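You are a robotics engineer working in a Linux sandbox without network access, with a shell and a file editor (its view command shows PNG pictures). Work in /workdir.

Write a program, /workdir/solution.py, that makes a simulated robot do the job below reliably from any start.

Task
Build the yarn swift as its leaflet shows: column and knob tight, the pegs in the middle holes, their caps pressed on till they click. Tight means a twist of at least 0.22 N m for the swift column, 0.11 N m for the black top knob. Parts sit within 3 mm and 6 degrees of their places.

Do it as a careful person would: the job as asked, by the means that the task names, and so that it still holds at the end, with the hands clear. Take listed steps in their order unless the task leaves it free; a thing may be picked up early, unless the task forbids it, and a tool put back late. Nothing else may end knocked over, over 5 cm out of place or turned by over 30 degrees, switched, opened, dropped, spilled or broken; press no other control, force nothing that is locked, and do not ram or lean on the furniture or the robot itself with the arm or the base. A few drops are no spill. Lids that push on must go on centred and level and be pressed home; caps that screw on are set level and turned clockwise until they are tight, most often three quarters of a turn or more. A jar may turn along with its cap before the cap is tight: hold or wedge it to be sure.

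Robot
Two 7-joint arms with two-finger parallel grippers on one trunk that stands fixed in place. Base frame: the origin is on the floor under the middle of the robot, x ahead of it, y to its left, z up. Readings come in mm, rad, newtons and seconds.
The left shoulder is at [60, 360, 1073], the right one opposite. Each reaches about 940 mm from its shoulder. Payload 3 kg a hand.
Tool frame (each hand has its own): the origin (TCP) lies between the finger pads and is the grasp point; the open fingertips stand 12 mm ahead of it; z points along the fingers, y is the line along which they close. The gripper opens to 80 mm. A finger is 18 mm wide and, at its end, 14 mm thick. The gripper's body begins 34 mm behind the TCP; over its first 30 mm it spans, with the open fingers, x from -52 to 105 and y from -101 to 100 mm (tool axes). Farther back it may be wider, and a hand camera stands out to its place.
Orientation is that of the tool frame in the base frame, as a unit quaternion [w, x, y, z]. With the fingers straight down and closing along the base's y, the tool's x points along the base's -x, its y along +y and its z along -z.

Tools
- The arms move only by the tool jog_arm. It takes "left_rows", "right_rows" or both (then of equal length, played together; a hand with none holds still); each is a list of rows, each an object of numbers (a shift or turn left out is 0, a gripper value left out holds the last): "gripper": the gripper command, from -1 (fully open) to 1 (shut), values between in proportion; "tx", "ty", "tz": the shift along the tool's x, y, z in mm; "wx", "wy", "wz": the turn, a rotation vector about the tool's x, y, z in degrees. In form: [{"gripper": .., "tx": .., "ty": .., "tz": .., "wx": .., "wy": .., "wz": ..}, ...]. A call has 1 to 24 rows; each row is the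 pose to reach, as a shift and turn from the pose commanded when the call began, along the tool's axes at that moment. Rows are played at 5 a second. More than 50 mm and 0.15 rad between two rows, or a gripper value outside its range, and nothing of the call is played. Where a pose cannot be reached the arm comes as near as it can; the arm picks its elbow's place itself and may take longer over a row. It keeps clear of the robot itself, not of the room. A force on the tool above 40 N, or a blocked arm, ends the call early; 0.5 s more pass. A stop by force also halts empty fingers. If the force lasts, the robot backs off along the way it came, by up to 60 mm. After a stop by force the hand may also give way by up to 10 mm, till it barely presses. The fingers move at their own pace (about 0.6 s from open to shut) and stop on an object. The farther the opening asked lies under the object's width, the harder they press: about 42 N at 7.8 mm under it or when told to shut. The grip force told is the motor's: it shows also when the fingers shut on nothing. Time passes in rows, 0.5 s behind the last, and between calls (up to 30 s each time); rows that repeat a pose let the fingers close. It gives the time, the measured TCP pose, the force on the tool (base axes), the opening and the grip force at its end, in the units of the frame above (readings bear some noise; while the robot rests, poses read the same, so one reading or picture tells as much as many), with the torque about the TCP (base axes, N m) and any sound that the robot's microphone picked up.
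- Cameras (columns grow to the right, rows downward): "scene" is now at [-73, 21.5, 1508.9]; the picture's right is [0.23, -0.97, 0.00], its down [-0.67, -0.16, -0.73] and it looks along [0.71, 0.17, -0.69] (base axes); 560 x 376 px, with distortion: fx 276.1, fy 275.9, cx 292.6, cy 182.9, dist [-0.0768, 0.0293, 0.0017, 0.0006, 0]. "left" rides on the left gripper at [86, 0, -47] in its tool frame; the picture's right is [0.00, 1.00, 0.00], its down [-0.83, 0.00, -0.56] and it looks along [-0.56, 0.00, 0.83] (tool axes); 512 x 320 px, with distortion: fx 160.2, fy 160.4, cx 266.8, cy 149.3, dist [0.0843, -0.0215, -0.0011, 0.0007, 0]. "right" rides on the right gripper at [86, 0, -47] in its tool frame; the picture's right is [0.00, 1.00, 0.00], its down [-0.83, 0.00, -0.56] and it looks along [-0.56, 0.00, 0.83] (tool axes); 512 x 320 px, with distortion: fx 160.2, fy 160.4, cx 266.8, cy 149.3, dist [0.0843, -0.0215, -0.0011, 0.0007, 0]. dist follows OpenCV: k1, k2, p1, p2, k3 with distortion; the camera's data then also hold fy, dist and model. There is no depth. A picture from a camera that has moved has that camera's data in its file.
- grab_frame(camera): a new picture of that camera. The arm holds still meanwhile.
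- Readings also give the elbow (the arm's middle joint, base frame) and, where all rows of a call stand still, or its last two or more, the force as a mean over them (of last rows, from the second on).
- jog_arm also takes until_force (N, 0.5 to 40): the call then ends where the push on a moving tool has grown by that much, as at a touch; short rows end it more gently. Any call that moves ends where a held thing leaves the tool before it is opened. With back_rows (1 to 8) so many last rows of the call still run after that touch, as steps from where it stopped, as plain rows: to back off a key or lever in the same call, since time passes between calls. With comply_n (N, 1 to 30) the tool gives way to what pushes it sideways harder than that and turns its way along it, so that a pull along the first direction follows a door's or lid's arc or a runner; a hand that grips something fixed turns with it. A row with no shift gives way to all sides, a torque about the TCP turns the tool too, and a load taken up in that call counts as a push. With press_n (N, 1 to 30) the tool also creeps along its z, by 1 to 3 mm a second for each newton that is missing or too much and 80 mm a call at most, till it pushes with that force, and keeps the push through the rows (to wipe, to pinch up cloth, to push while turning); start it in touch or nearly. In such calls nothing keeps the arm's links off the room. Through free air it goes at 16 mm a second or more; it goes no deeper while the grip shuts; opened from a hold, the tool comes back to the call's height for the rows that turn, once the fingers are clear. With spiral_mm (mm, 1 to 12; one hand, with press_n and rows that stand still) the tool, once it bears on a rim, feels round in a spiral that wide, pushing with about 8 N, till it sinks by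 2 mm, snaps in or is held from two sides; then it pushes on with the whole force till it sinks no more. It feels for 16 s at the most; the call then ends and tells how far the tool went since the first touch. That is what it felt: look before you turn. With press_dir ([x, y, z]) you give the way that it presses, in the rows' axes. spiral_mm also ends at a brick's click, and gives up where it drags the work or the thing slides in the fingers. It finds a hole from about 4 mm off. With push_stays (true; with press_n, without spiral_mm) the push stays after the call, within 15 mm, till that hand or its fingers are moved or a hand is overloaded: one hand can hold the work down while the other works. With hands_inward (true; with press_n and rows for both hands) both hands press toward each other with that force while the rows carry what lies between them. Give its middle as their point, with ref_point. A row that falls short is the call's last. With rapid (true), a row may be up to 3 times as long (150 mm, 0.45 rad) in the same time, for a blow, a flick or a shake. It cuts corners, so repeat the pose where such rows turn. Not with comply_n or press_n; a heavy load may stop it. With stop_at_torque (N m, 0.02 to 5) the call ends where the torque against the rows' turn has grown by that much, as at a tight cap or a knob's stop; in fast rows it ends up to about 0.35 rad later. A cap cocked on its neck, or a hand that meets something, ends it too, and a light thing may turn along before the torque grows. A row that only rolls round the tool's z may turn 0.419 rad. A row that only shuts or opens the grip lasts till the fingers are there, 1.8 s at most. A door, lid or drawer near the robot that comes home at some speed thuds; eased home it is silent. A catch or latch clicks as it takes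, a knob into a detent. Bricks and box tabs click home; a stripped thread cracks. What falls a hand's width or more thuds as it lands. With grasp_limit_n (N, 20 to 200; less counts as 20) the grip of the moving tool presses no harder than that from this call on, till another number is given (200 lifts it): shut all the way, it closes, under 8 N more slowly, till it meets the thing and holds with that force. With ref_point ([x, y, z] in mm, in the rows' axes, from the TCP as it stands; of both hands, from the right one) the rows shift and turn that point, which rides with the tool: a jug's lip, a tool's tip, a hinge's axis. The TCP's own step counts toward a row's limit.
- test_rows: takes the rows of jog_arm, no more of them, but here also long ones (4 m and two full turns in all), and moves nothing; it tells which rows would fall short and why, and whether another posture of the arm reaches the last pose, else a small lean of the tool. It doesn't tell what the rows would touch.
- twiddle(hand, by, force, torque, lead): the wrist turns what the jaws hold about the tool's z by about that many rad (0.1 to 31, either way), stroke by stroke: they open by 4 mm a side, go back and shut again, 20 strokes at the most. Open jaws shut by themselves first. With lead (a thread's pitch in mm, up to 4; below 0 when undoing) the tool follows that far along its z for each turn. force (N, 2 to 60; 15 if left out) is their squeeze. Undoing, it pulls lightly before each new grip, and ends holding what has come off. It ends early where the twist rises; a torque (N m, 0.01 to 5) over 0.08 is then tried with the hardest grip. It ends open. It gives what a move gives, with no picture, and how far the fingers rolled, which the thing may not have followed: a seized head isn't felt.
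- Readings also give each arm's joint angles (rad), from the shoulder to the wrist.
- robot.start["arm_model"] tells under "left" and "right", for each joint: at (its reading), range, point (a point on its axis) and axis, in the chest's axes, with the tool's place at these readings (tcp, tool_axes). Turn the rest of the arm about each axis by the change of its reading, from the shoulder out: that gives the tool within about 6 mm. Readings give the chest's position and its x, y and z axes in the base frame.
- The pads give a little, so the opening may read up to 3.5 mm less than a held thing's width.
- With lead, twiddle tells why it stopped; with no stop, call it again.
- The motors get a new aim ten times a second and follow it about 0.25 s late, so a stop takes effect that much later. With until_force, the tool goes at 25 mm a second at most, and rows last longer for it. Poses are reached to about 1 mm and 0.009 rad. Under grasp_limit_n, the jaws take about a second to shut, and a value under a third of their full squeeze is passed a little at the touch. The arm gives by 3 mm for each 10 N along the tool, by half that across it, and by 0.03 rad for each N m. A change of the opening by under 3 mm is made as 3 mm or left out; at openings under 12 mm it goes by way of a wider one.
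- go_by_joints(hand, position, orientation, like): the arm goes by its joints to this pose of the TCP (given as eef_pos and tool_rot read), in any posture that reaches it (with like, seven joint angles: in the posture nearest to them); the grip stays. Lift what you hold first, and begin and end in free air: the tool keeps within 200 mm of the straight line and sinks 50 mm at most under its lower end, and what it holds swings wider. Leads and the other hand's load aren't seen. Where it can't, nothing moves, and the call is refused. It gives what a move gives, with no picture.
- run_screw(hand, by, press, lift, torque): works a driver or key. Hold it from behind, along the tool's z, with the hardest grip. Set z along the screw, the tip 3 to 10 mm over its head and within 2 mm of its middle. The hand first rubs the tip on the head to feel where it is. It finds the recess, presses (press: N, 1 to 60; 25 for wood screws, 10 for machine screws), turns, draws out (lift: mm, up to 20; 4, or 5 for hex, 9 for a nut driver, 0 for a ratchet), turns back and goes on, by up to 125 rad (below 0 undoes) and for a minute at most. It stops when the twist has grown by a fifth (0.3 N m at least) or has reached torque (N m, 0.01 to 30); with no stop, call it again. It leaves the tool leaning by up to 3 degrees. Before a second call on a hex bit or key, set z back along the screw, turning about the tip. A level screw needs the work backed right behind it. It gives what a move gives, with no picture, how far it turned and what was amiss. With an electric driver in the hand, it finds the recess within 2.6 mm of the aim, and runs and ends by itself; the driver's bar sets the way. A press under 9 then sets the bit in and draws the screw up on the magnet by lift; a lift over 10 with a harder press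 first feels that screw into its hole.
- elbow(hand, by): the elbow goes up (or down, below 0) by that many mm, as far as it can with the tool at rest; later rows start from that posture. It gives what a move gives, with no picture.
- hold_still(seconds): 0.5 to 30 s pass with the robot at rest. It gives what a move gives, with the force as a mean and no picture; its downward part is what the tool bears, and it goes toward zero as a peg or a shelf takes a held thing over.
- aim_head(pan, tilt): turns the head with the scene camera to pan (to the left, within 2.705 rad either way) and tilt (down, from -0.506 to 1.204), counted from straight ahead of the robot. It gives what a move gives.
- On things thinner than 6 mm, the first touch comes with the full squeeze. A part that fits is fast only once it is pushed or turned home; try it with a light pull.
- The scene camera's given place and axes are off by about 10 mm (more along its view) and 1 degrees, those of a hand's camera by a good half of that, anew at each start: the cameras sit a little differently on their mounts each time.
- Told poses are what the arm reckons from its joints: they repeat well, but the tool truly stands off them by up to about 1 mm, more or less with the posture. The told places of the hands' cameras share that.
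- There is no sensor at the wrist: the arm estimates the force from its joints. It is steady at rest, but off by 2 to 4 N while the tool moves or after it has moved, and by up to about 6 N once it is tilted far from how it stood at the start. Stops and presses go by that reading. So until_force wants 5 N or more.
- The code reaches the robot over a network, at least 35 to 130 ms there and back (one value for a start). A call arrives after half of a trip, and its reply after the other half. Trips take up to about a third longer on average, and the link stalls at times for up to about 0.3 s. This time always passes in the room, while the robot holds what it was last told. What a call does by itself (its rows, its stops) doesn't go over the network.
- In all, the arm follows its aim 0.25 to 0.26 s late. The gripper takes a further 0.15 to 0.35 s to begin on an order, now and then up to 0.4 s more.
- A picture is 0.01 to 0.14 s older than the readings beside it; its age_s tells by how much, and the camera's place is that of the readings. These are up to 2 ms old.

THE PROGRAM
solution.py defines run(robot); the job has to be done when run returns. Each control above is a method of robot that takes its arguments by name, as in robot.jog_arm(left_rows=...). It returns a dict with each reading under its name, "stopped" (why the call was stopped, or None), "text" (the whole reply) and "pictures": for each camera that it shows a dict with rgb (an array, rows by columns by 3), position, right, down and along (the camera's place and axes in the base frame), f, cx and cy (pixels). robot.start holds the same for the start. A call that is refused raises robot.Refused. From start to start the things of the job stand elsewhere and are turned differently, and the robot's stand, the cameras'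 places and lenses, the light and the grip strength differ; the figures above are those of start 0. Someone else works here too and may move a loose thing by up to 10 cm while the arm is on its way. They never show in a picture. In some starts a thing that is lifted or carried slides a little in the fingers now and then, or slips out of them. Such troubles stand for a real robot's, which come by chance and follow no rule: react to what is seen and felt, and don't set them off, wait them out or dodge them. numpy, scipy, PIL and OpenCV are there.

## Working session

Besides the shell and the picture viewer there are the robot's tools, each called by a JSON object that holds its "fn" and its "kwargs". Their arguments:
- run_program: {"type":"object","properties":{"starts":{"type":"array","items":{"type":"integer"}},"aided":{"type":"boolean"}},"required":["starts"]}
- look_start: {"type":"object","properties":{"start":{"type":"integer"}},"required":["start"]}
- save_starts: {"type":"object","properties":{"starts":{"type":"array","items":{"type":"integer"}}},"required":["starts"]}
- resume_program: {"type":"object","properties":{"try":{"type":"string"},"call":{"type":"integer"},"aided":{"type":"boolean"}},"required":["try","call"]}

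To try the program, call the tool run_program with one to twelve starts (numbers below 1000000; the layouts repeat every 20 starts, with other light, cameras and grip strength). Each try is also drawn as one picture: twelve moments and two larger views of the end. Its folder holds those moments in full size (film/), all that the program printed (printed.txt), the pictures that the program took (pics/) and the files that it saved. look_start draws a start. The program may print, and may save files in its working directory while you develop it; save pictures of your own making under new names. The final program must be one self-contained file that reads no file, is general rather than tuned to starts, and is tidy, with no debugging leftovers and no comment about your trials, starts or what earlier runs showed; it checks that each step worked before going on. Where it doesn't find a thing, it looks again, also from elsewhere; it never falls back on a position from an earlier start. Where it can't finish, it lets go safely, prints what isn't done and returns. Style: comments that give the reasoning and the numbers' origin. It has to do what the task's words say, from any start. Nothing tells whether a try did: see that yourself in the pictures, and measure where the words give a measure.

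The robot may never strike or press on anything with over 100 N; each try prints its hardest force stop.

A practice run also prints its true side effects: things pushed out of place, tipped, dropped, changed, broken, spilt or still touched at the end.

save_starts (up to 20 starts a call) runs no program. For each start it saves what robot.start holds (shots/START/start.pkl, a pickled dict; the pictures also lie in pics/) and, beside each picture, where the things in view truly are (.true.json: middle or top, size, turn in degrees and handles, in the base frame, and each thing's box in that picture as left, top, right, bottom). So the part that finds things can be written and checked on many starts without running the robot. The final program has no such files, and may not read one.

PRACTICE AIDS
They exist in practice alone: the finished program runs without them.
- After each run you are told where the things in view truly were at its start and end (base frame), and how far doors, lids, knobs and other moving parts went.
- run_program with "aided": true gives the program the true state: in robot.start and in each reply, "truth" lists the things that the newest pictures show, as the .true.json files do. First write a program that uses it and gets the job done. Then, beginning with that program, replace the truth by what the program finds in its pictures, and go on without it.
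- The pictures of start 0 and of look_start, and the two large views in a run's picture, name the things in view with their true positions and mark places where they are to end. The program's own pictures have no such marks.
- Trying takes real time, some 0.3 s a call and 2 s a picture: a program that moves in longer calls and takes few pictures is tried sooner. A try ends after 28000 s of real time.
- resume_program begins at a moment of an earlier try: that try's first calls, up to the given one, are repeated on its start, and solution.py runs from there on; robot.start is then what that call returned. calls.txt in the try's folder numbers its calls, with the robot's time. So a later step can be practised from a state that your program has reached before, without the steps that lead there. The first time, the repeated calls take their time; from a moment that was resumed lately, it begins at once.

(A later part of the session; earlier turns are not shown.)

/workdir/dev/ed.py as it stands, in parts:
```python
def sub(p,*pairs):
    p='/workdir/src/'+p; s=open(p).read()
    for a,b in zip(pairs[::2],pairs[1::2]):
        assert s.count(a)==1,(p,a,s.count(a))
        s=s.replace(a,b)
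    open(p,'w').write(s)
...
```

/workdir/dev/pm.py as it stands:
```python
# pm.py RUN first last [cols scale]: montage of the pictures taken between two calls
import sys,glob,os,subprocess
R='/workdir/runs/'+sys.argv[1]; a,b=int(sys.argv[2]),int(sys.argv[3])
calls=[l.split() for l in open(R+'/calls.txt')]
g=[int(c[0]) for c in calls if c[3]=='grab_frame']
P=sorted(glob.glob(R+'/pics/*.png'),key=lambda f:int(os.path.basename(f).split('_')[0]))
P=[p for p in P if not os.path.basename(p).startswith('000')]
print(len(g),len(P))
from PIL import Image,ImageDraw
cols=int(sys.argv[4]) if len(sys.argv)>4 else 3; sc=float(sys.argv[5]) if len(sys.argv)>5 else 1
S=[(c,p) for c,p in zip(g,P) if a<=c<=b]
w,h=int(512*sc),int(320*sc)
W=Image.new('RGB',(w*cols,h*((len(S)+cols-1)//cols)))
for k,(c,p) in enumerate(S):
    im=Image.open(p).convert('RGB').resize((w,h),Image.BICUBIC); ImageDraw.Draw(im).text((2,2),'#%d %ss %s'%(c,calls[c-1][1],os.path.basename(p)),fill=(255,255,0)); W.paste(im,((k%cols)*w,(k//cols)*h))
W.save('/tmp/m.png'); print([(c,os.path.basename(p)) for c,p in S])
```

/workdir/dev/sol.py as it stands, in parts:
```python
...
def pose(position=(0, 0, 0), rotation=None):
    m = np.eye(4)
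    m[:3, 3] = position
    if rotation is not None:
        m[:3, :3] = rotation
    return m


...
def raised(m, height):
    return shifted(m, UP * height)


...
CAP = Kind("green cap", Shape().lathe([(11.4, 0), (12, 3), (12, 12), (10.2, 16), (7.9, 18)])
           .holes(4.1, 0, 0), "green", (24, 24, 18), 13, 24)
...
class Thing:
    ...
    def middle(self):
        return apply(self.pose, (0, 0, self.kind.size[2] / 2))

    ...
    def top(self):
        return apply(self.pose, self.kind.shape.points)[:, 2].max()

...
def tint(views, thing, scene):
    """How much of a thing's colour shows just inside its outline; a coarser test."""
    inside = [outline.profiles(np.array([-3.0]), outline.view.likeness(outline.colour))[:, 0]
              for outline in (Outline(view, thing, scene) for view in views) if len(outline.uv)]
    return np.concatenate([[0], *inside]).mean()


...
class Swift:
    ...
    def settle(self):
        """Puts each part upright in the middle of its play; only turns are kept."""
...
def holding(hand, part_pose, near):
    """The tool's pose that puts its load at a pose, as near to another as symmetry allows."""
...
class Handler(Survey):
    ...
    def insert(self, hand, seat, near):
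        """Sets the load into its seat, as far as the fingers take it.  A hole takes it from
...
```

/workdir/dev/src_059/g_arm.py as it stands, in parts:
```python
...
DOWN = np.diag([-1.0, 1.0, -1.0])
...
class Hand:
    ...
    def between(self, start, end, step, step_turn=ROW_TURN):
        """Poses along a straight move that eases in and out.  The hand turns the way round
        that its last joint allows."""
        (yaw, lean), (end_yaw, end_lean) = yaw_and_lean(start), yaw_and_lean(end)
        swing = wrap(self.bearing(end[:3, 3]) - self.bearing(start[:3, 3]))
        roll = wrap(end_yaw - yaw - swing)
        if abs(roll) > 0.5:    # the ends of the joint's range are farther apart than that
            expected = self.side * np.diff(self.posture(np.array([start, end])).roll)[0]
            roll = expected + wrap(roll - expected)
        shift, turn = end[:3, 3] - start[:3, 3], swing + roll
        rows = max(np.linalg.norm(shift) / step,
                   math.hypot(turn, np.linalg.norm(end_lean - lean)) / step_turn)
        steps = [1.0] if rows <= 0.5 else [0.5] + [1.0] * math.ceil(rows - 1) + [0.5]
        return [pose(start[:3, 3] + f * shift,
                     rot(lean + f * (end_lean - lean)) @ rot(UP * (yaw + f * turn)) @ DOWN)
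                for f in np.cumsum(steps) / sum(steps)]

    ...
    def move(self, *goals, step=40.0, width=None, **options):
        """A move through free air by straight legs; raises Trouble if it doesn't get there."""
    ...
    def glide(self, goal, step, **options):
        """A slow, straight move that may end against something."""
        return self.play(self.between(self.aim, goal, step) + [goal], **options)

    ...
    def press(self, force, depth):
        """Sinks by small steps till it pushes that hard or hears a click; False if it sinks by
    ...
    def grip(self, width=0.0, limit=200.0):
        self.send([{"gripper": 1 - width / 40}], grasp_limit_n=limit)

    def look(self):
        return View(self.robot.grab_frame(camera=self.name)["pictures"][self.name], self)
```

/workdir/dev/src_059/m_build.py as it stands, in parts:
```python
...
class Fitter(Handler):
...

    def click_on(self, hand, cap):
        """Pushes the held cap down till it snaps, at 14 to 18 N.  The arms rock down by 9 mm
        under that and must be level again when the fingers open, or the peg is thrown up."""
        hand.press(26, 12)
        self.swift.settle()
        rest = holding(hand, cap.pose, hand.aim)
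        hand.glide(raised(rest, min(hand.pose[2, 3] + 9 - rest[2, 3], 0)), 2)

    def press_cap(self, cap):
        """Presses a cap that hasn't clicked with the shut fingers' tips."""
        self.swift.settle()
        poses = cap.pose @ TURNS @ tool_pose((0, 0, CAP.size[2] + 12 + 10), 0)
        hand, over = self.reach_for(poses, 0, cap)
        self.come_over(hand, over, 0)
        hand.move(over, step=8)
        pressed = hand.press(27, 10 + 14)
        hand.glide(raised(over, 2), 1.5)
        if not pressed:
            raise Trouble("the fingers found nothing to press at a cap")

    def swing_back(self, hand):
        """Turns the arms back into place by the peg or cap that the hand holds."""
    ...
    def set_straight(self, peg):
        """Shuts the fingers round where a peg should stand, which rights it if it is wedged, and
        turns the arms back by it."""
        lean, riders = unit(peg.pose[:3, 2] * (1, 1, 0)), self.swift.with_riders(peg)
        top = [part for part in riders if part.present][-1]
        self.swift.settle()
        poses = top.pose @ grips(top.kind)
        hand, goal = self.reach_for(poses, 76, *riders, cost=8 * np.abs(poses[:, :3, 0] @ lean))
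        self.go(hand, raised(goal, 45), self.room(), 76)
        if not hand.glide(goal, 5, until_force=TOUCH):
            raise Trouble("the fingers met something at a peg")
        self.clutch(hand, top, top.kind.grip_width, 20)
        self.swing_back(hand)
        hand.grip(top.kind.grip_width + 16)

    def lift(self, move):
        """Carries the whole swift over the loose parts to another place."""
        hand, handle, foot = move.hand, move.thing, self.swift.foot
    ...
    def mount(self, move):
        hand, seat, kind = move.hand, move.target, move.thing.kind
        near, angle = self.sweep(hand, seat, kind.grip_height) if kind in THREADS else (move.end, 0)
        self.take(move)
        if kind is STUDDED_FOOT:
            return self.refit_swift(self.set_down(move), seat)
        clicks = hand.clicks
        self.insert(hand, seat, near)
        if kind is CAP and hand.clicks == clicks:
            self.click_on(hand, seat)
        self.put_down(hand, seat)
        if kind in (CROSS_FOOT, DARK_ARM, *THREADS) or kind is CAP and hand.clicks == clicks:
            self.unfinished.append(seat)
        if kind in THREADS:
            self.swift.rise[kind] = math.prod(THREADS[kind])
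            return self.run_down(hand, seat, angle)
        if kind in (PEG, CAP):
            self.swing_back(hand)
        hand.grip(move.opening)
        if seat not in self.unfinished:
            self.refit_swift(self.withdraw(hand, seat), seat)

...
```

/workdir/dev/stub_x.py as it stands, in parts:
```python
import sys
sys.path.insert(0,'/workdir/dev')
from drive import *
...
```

View /workdir/runs/059_start1008/film.png

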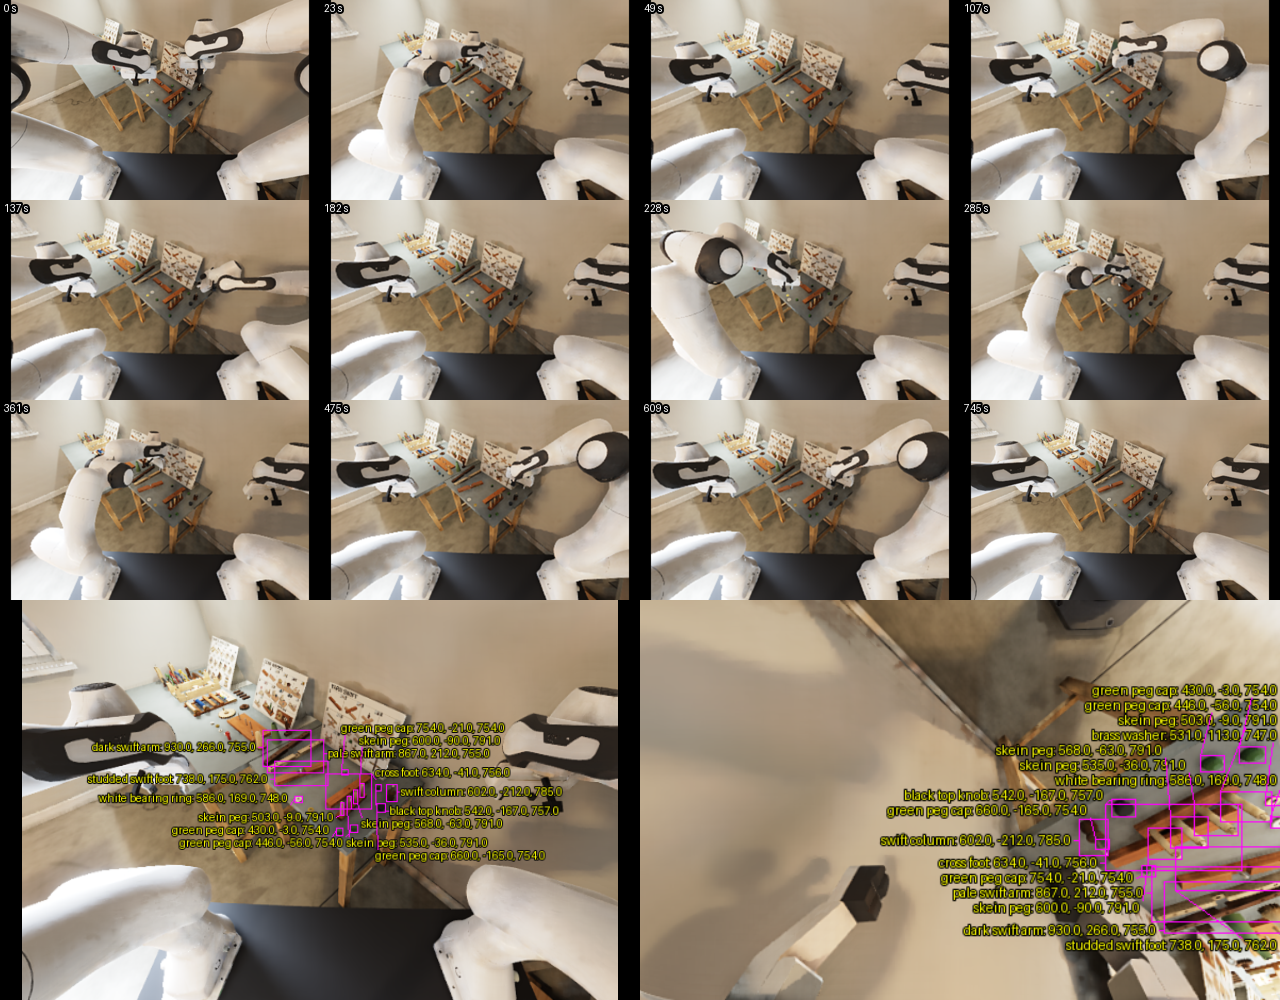

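```bash
cd /workdir; cat > /tmp/e.py <<'E'
import sys; sys.path.insert(0,'/workdir/dev')
from ed import *
between('m_build.py','    def click_on(self, hand, cap):','    def press_cap(self, cap):','''    def let_up(self, hand, cap):
        """The arms rock down by 7 to 11 mm under a cap's push, and must be level again when the
        fingers open, or they throw the peg up.  Ending up to 3 mm too high does no harm."""
        self.swift.settle()
        rest = holding(hand, cap.pose, hand.aim)
        hand.glide(raised(rest, min(hand.pose[2, 3] + 11 - rest[2, 3], 1)), 2)

    def let_go(self, hand, kind):
        """Frees a peg or cap.  One so light can cling to a pad, which would lever it aside and then
        pull it out of its hole.  So the fingers first part a little and slide down beside it, and
        they don't leave while a cap shows at either of them rather than in the middle."""
        places = [Thing(kind, hand.pose @ pose((0, y, kind.grip_height), DOWN)) for y in (0, 8, -8)]
        for _ in range(3):
            hand.grip(kind.grip_width + 3)
            hand.glide(raised(hand.aim, -2.5), 1)
            hand.grip(kind.grip_width + 16)
            views = [self.look(hand)] if kind is CAP else []
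            if max(places, key=lambda place: tint(views, place, [])) is places[0]:
                return

''')
sub('m_build.py','''        self.swing_back(hand)
        hand.grip(top.kind.grip_width + 16)
''','''        self.swing_back(hand)
        self.let_go(hand, top.kind)
''','''        if kind is CAP and hand.clicks == clicks:
            self.click_on(hand, seat)
''','''        if kind is CAP:
            if hand.clicks == clicks:
                hand.press(26, 12)    # it snaps on at 14 to 18 N
            self.let_up(hand, seat)
''','''            self.swing_back(hand)
        hand.grip(move.opening)
''','''            self.swing_back(hand)
            self.let_go(hand, kind)
        else:
            hand.grip(move.opening)
''')
sub('g_arm.py','''        rows = max(np.linalg.norm(shift) / step,
                   math.hypot(turn, np.linalg.norm(end_lean - lean)) / step_turn)
''','''        rows = max(np.linalg.norm(shift) / step,
                   (abs(turn) + np.linalg.norm(end_lean - lean)) / step_turn)
''')
E
python3 /tmp/e.py; cat dev/ed.py; bash dev/build.sh; awk '$2>280 && $2<400' runs/059_start1008/calls.txt | awk '{printf "%s:%.1f%s ", $1,$2-p,substr($4,1,1); p=$2}'
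```

```text
def sub(p,*pairs):
    p='/workdir/src/'+p; s=open(p).read()
    for a,b in zip(pairs[::2],pairs[1::2]):
        assert s.count(a)==1,(p,a,s.count(a))
        s=s.replace(a,b)
    open(p,'w').write(s)
def between(p,start,end,new):
    p='/workdir/src/'+p; s=open(p).read(); a=s.index(start); b=s.index(end,a+1) if end else len(s)
    open(p,'w').write(s[:a]+new+s[b:])
147:282.5j 148:1.2j 149:0.1g 150:1.4j 151:1.0j 152:3.4j 153:0.0g 154:2.4j 155:1.2j 156:1.6j 157:0.1g 158:10.8j 159:3.7j 160:1.6j 161:0.1g 162:2.3j 163:0.1g 164:1.8j 165:0.1g 166:3.8j 167:3.8j 168:0.1g 169:2.1j 170:0.0g 171:1.9j 172:0.0g 173:14.8j 174:1.7j 175:2.4j 176:0.1g 177:2.0j 178:0.1g 179:1.8j 180:0.1g 181:2.9j 182:3.3j 183:0.1g 184:2.2j 185:0.1g 186:1.8j 187:0.1g 188:13.4j 189:1.4j 190:2.0j 191:0.0g 192:2.3j 193:0.1g 194:2.0j 195:0.0g 196:4.0j 197:4.0j 198:0.1g 199:1.1e 200:2.0j 201:0.1g 202:1.8j 203:0.1g 
```

```bash
cd /workdir; python3 dev/pm.py 059_start1008 140 165 3 1
```

```text
131 131
[(140, '165_left.png'), (144, '170_left.png'), (146, '172_left.png'), (149, '175_left.png'), (153, '180_left.png'), (157, '184_left.png'), (161, '189_left.png'), (163, '191_left.png'), (165, '193_left.png')]
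```

View /tmp/m.png

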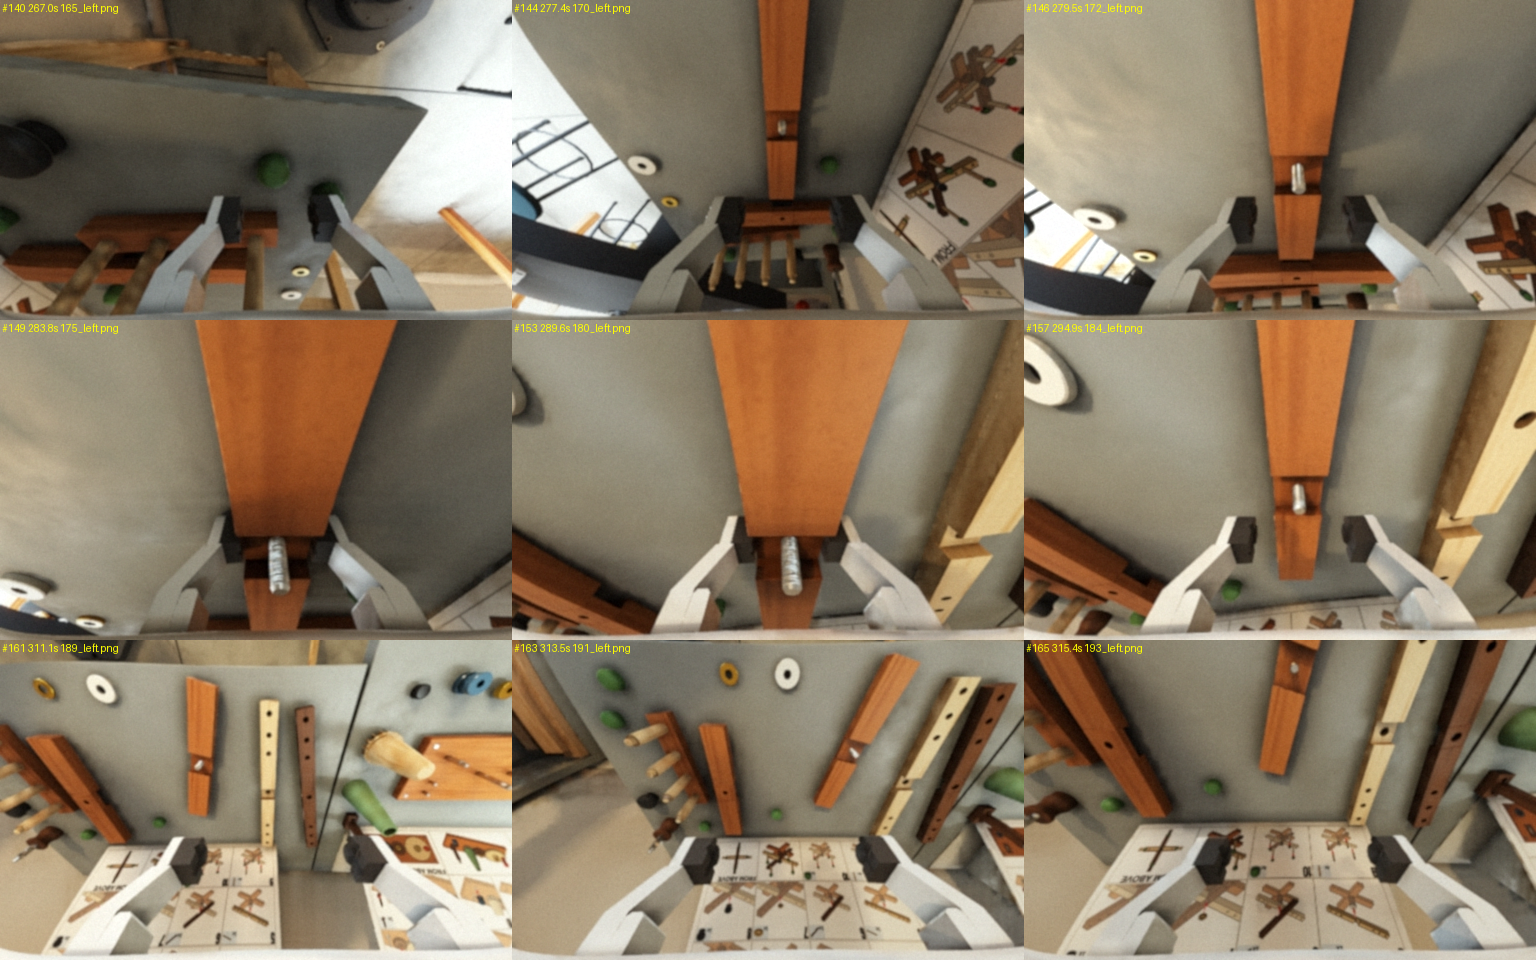

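```bash
cd /workdir; wc -l src/*.py; cat src/m_build.py
```

```text
   111 src/a_head.py
   186 src/b_parts.py
   134 src/c_view.py
   190 src/d_fit.py
    58 src/e_table.py
   214 src/f_find.py
   244 src/g_arm.py
   182 src/h_room.py
   515 src/i_plan.py
   109 src/j_swift.py
   177 src/k_survey.py
   282 src/l_skills.py
   261 src/m_build.py
   206 src/n_run.py
  2869 total


# ---------------------------------------------------------------------------- the leaflet's steps

STROKE = 270 * DEG     # what is left of the last joint's range with room to spare at both ends
# The task asks for 0.22 and 0.11 N m; the knob's is raised to twice the reading's error.
TIGHT = {COLUMN: 0.22, KNOB: 0.14}
GAUGING = 48 * DEG     # the turn over which a twist is read; the shortest stroke is 60 degrees
RIM_HEIGHT = 52.0      # here the palm is 6 short of pressing on the spindle: 80 + 6 - 34


class Fitter(Handler):
    """Mounts the parts, and presses and screws them home."""

    def __init__(self, robot):
        super().__init__(robot)
        self.unfinished = []    # parts that are on the swift but not yet home

    def reach_for(self, poses, opening, *left_out, cost=0.0):
        """A hand that can take one of these poses, and the best one for it."""
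        room = self.room(*left_out)
        for hand in self.busy_first():
            goal = room.best(hand, poses, opening, cost)
            if goal is not None:
                return hand, goal
        raise Trouble(f"no hand can get at the {left_out[0].kind.name}")

    def come_over(self, hand, goal, opening):
        """Brings the open hand to 24 mm over a pose at the swift."""
        goal = raised(goal, 24)
        if apart(hand.aim, goal) < 4:
            hand.move(raised(hand.aim, goal[2, 3] - hand.aim[2, 3]), step=10)
            if abs(hand.opening - opening) > 2:
                hand.grip(opening)
            hand.roll_to(goal)
        else:
            self.go(hand, goal, self.room(), opening)

    def sweep(self, hand, part, height):
        """The longest clockwise turn that the hand can make over a part: its first pose and its
        angle."""
        poses = flat(*part.place[:2], 0, part.place[2]) @ TURNS @ tool_pose((0, 0, height), 0)
        poses = poses[np.argsort(-hand.side * hand.posture(poses).roll)]
        good = self.room(part).clear(hand, poses, WIDE)
        runs = [list(run) for ok, run in itertools.groupby(range(len(poses)), good.take) if ok]
        run = max(runs, key=len, default=[])
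        if len(run) < 5:
            raise Trouble(f"there is no room to turn the {part.kind.name}")
        return poses[run[0]], min((len(run) - 1) * YAWS[1], STROKE)

    def wind_back(self, hand, part, height):
        """Brings the open fingers round a threaded part for a new stroke; returns its angle."""
        start, angle = self.sweep(hand, part, height)
        self.come_over(hand, start, WIDE)
        self.refit_swift([self.look(hand)])
        hand.move(shifted(start, (part.place - start[:3, 3]) * (1, 1, 0)), step=8)
        return angle

    def clutch(self, hand, part, width, limit):
        hand.grip(limit=limit)
        if not -4 < hand.opening - width < 2:
            raise Trouble(f"the fingers closed to {hand.opening:.0f} mm on the {part.kind.name}")

    def run_down(self, hand, part, angle):
        """One stroke that screws the held part on, at most as far as its seat."""
        pitch = THREADS[part.kind][0]
        advance = min(pitch * angle / math.tau, self.swift.rise[part.kind])
        self.swift.rise[part.kind] -= advance
        self.swift.settle()
        # A push of about 8 N makes the thread take, and keeps the feet from turning along.
        hand.glide(raised(hand.aim, -2.5), 2.5)
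        hand.roll(math.tau * advance / pitch, advance)
        hand.grip(WIDE)

    def clutch_rim(self, hand, column):
        """Holds the column by its rim with the palm pressing on the spindle, which keeps the feet
        from turning along.  The fingers slip at 0.27 to 0.45 N m, by the grip's strength.
        Returns how far they can turn."""
        angle = self.wind_back(hand, column, RIM_HEIGHT)
        if not hand.press(29, 10):
            raise Trouble("the palm doesn't meet the column's spindle")
        self.clutch(hand, column, 34, 35)
        return angle

    def clutch_knob(self, hand, knob):
        """The same for the knob, on which the fingers slip at about 0.25 N m.  They push down with
        some 12 N: if they bore the swift's weight, it would spin with the knob still loose."""
        self.wind_back(hand, knob, KNOB.grip_height)
        self.clutch(hand, knob, KNOB.grip_width, 20)
        hand.glide(raised(hand.aim, -4), 2.5)
        return GAUGING + 5 * DEG    # the push wears off within twice as much slip

    def tighten(self, hand, part):
        """One stroke that ends with the fingers slipping, which spares the thread.  Returns whether
        the part is tight.  With its bias taken off, the arm's reading is good to 0.07 N m."""
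        angle = (self.clutch_rim if part.kind is COLUMN else self.clutch_knob)(hand, part)
        hand.roll(angle - GAUGING, step=0.2)
        twist = hand.mean_twist(GAUGING, 24)
        hand.grip(WIDE)
        hand.move(raised(hand.aim, 20), step=5)
        hand.roll(-GAUGING)
        twist -= hand.mean_twist(GAUGING, 24)
        print(f"The {part.kind.name} takes a twist of {twist:.2f} N m.")
        return twist > TIGHT[part.kind]

    def screw_home(self, part):
        kind = part.kind
        hand, _ = self.reach_for(part.pose @ grips(kind), WIDE, part)
        while self.swift.rise[kind] > 0.01:
            angle = self.wind_back(hand, part, kind.grip_height)
            self.clutch(hand, part, kind.grip_width, 20)
            self.run_down(hand, part, angle)
        if not any(self.tighten(hand, part) for _ in range(6)):
            raise Trouble(f"the {kind.name} doesn't get tight")

    def presses_flush(self, bar):
        """The wide open fingers, one on each half of a bar, push it level and down, and shift it
        to and fro if it catches.  Returns whether it got flush."""
        poses = bar.pose @ TURNS[6::12] @ tool_pose((0, 0, bar.kind.size[2] + 13), 0)
        hand, flush = self.reach_for(poses, 80, bar)
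        self.come_over(hand, flush, 80)
        for _ in range(4):
            hand.glide(raised(flush, -4.5), 3, until_force=TOUCH)
            if hand.pose[2, 3] < flush[2, 3] + 0.5:
                return True
            caught = raised(flush, hand.pose[2, 3] - 4 - flush[2, 3])
            hand.play([caught @ pose((0, y, 0)) for y in (0, 2, 2, -2, -2, 0, 0)])
        return False

    def lower_anew(self, bar):
        """A bar that has rolled onto one edge of the notch only wedges under a push.  The fingers
        shut on what stands out of it, which levels it, lift it free and let it down again."""
        poses = bar.pose @ TURNS[::12] @ tool_pose((0, 0, bar.kind.size[2] + 13), 0)
        opening = bar.kind.grip_width + 16
        hand, low = self.reach_for(poses, opening, bar)
        self.come_over(hand, low, opening)
        hand.glide(low, 5, until_force=TOUCH)
        hand.grip()
        if hand.holds(bar.kind):
            hand.move(raised(low, 7), step=3)
            self.feel_in(hand, raised(low, 5), [2.5, 5], CIRCLES)
        hand.grip(opening)

    def lap_home(self, bar):
        """A lapping bar is let go half way down, and may catch there."""
        for _ in range(3):
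            if self.presses_flush(bar):
                return
            self.lower_anew(bar)
        raise Trouble(f"the {bar.kind.name} doesn't go flush")

    def let_up(self, hand, cap):
        """The arms rock down by 7 to 11 mm under a cap's push, and must be level again when the
        fingers open, or they throw the peg up.  Ending up to 3 mm too high does no harm."""
        self.swift.settle()
        rest = holding(hand, cap.pose, hand.aim)
        hand.glide(raised(rest, min(hand.pose[2, 3] + 11 - rest[2, 3], 1)), 2)

    def let_go(self, hand, kind):
        """Frees a peg or cap.  One so light can cling to a pad, which would lever it aside and then
        pull it out of its hole.  So the fingers first part a little and slide down beside it, and
        they don't leave while a cap shows at either of them rather than in the middle."""
        places = [Thing(kind, hand.pose @ pose((0, y, kind.grip_height), DOWN)) for y in (0, 8, -8)]
        for _ in range(3):
            hand.grip(kind.grip_width + 3)
            hand.glide(raised(hand.aim, -2.5), 1)
            hand.grip(kind.grip_width + 16)
            views = [self.look(hand)] if kind is CAP else []
            if max(places, key=lambda place: tint(views, place, [])) is places[0]:
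                return

    def press_cap(self, cap):
        """Presses a cap that hasn't clicked with the shut fingers' tips."""
        self.swift.settle()
        poses = cap.pose @ TURNS @ tool_pose((0, 0, CAP.size[2] + 12 + 10), 0)
        hand, over = self.reach_for(poses, 0, cap)
        self.come_over(hand, over, 0)
        hand.move(over, step=8)
        pressed = hand.press(27, 10 + 14)
        hand.glide(raised(over, 2), 1.5)
        if not pressed:
            raise Trouble("the fingers found nothing to press at a cap")

    def swing_back(self, hand):
        """Turns the arms back into place by the peg or cap that the hand holds."""
        askew, centre = self.swift.askew(), self.swift.foot.place
        angles = np.linspace(0, -askew, 2 + int(abs(askew) / (2 * DEG)))
        way = [pose(swung(hand.aim, centre, angle)[:3, 3], hand.aim[:3, :3]) for angle in angles]
        room = self.room(*self.swift.built())
        if abs(askew) > 2 * DEG and room.clear(hand, np.array(way), hand.opening + 16).all():
            hand.move(*way[1:])
            arm = self.swift.part(PALE_ARM)
            put(self.swift.poses_if(arm, swung(arm.pose, centre, -askew)))

    def set_straight(self, peg):
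        """Shuts the fingers round where a peg should stand, which rights it if it is wedged, and
        turns the arms back by it."""
        lean, riders = unit(peg.pose[:3, 2] * (1, 1, 0)), self.swift.with_riders(peg)
        top = [part for part in riders if part.present][-1]
        self.swift.settle()
        poses = top.pose @ grips(top.kind)
        hand, goal = self.reach_for(poses, 76, *riders, cost=8 * np.abs(poses[:, :3, 0] @ lean))
        self.go(hand, raised(goal, 45), self.room(), 76)
        if not hand.glide(goal, 5, until_force=TOUCH):
            raise Trouble("the fingers met something at a peg")
        self.clutch(hand, top, top.kind.grip_width, 20)
        self.swing_back(hand)
        self.let_go(hand, top.kind)

    def lift(self, move):
        """Carries the whole swift over the loose parts to another place."""
        hand, handle, foot = move.hand, move.thing, self.swift.foot
        self.come_over(hand, move.start, WIDE)
        self.refit_swift([self.look(hand)])
        start = shifted(move.start, (handle.place - move.start[:3, 3]) * (1, 1, 0))
        hand.move(start, step=5, until_force=TOUCH)
        hand.grip()
        if not 3 < hand.opening < handle.kind.grip_width + 2:    # the spindle's thread is 6 wide
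            raise Trouble(f"the fingers closed to {hand.opening:.0f} mm on the {handle.kind.name}")
        try:
            hand.move(raised(start, LIFT), raised(move.end, LIFT), step=12)
        finally:
            hand.glide(raised(hand.aim, start[2, 3] - hand.aim[2, 3]), 4, until_force=TOUCH)
            hand.grip(WIDE)
            put(self.swift.poses_if(foot, shifted(foot.pose, (hand.aim - start)[:3, 3])))
        self.refit_swift(self.withdraw(hand, handle))

    def mount(self, move):
        hand, seat, kind = move.hand, move.target, move.thing.kind
        near, angle = self.sweep(hand, seat, kind.grip_height) if kind in THREADS else (move.end, 0)
        self.take(move)
        if kind is STUDDED_FOOT:
            return self.refit_swift(self.set_down(move), seat)
        clicks = hand.clicks
        self.insert(hand, seat, near)
        if kind is CAP:
            if hand.clicks == clicks:
                hand.press(26, 12)    # it snaps on at 14 to 18 N
            self.let_up(hand, seat)
        self.put_down(hand, seat)
        if kind in (CROSS_FOOT, DARK_ARM, *THREADS) or kind is CAP and hand.clicks == clicks:
            self.unfinished.append(seat)
        if kind in THREADS:
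            self.swift.rise[kind] = math.prod(THREADS[kind])
            return self.run_down(hand, seat, angle)
        if kind in (PEG, CAP):
            self.swing_back(hand)
            self.let_go(hand, kind)
        else:
            hand.grip(move.opening)
        if seat not in self.unfinished:
            self.refit_swift(self.withdraw(hand, seat), seat)

    def finish(self, part):
        """Whatever it takes to get a part home that is on its seat."""
        work = {CROSS_FOOT: self.lap_home, DARK_ARM: self.lap_home, COLUMN: self.screw_home,
                KNOB: self.screw_home, PEG: self.set_straight, CAP: self.press_cap}.get(part.kind)
        if work and part.present:
            work(part)
            self.refit_swift(self.withdraw(self.busy, part), part)
        self.unfinished.remove(part)
```

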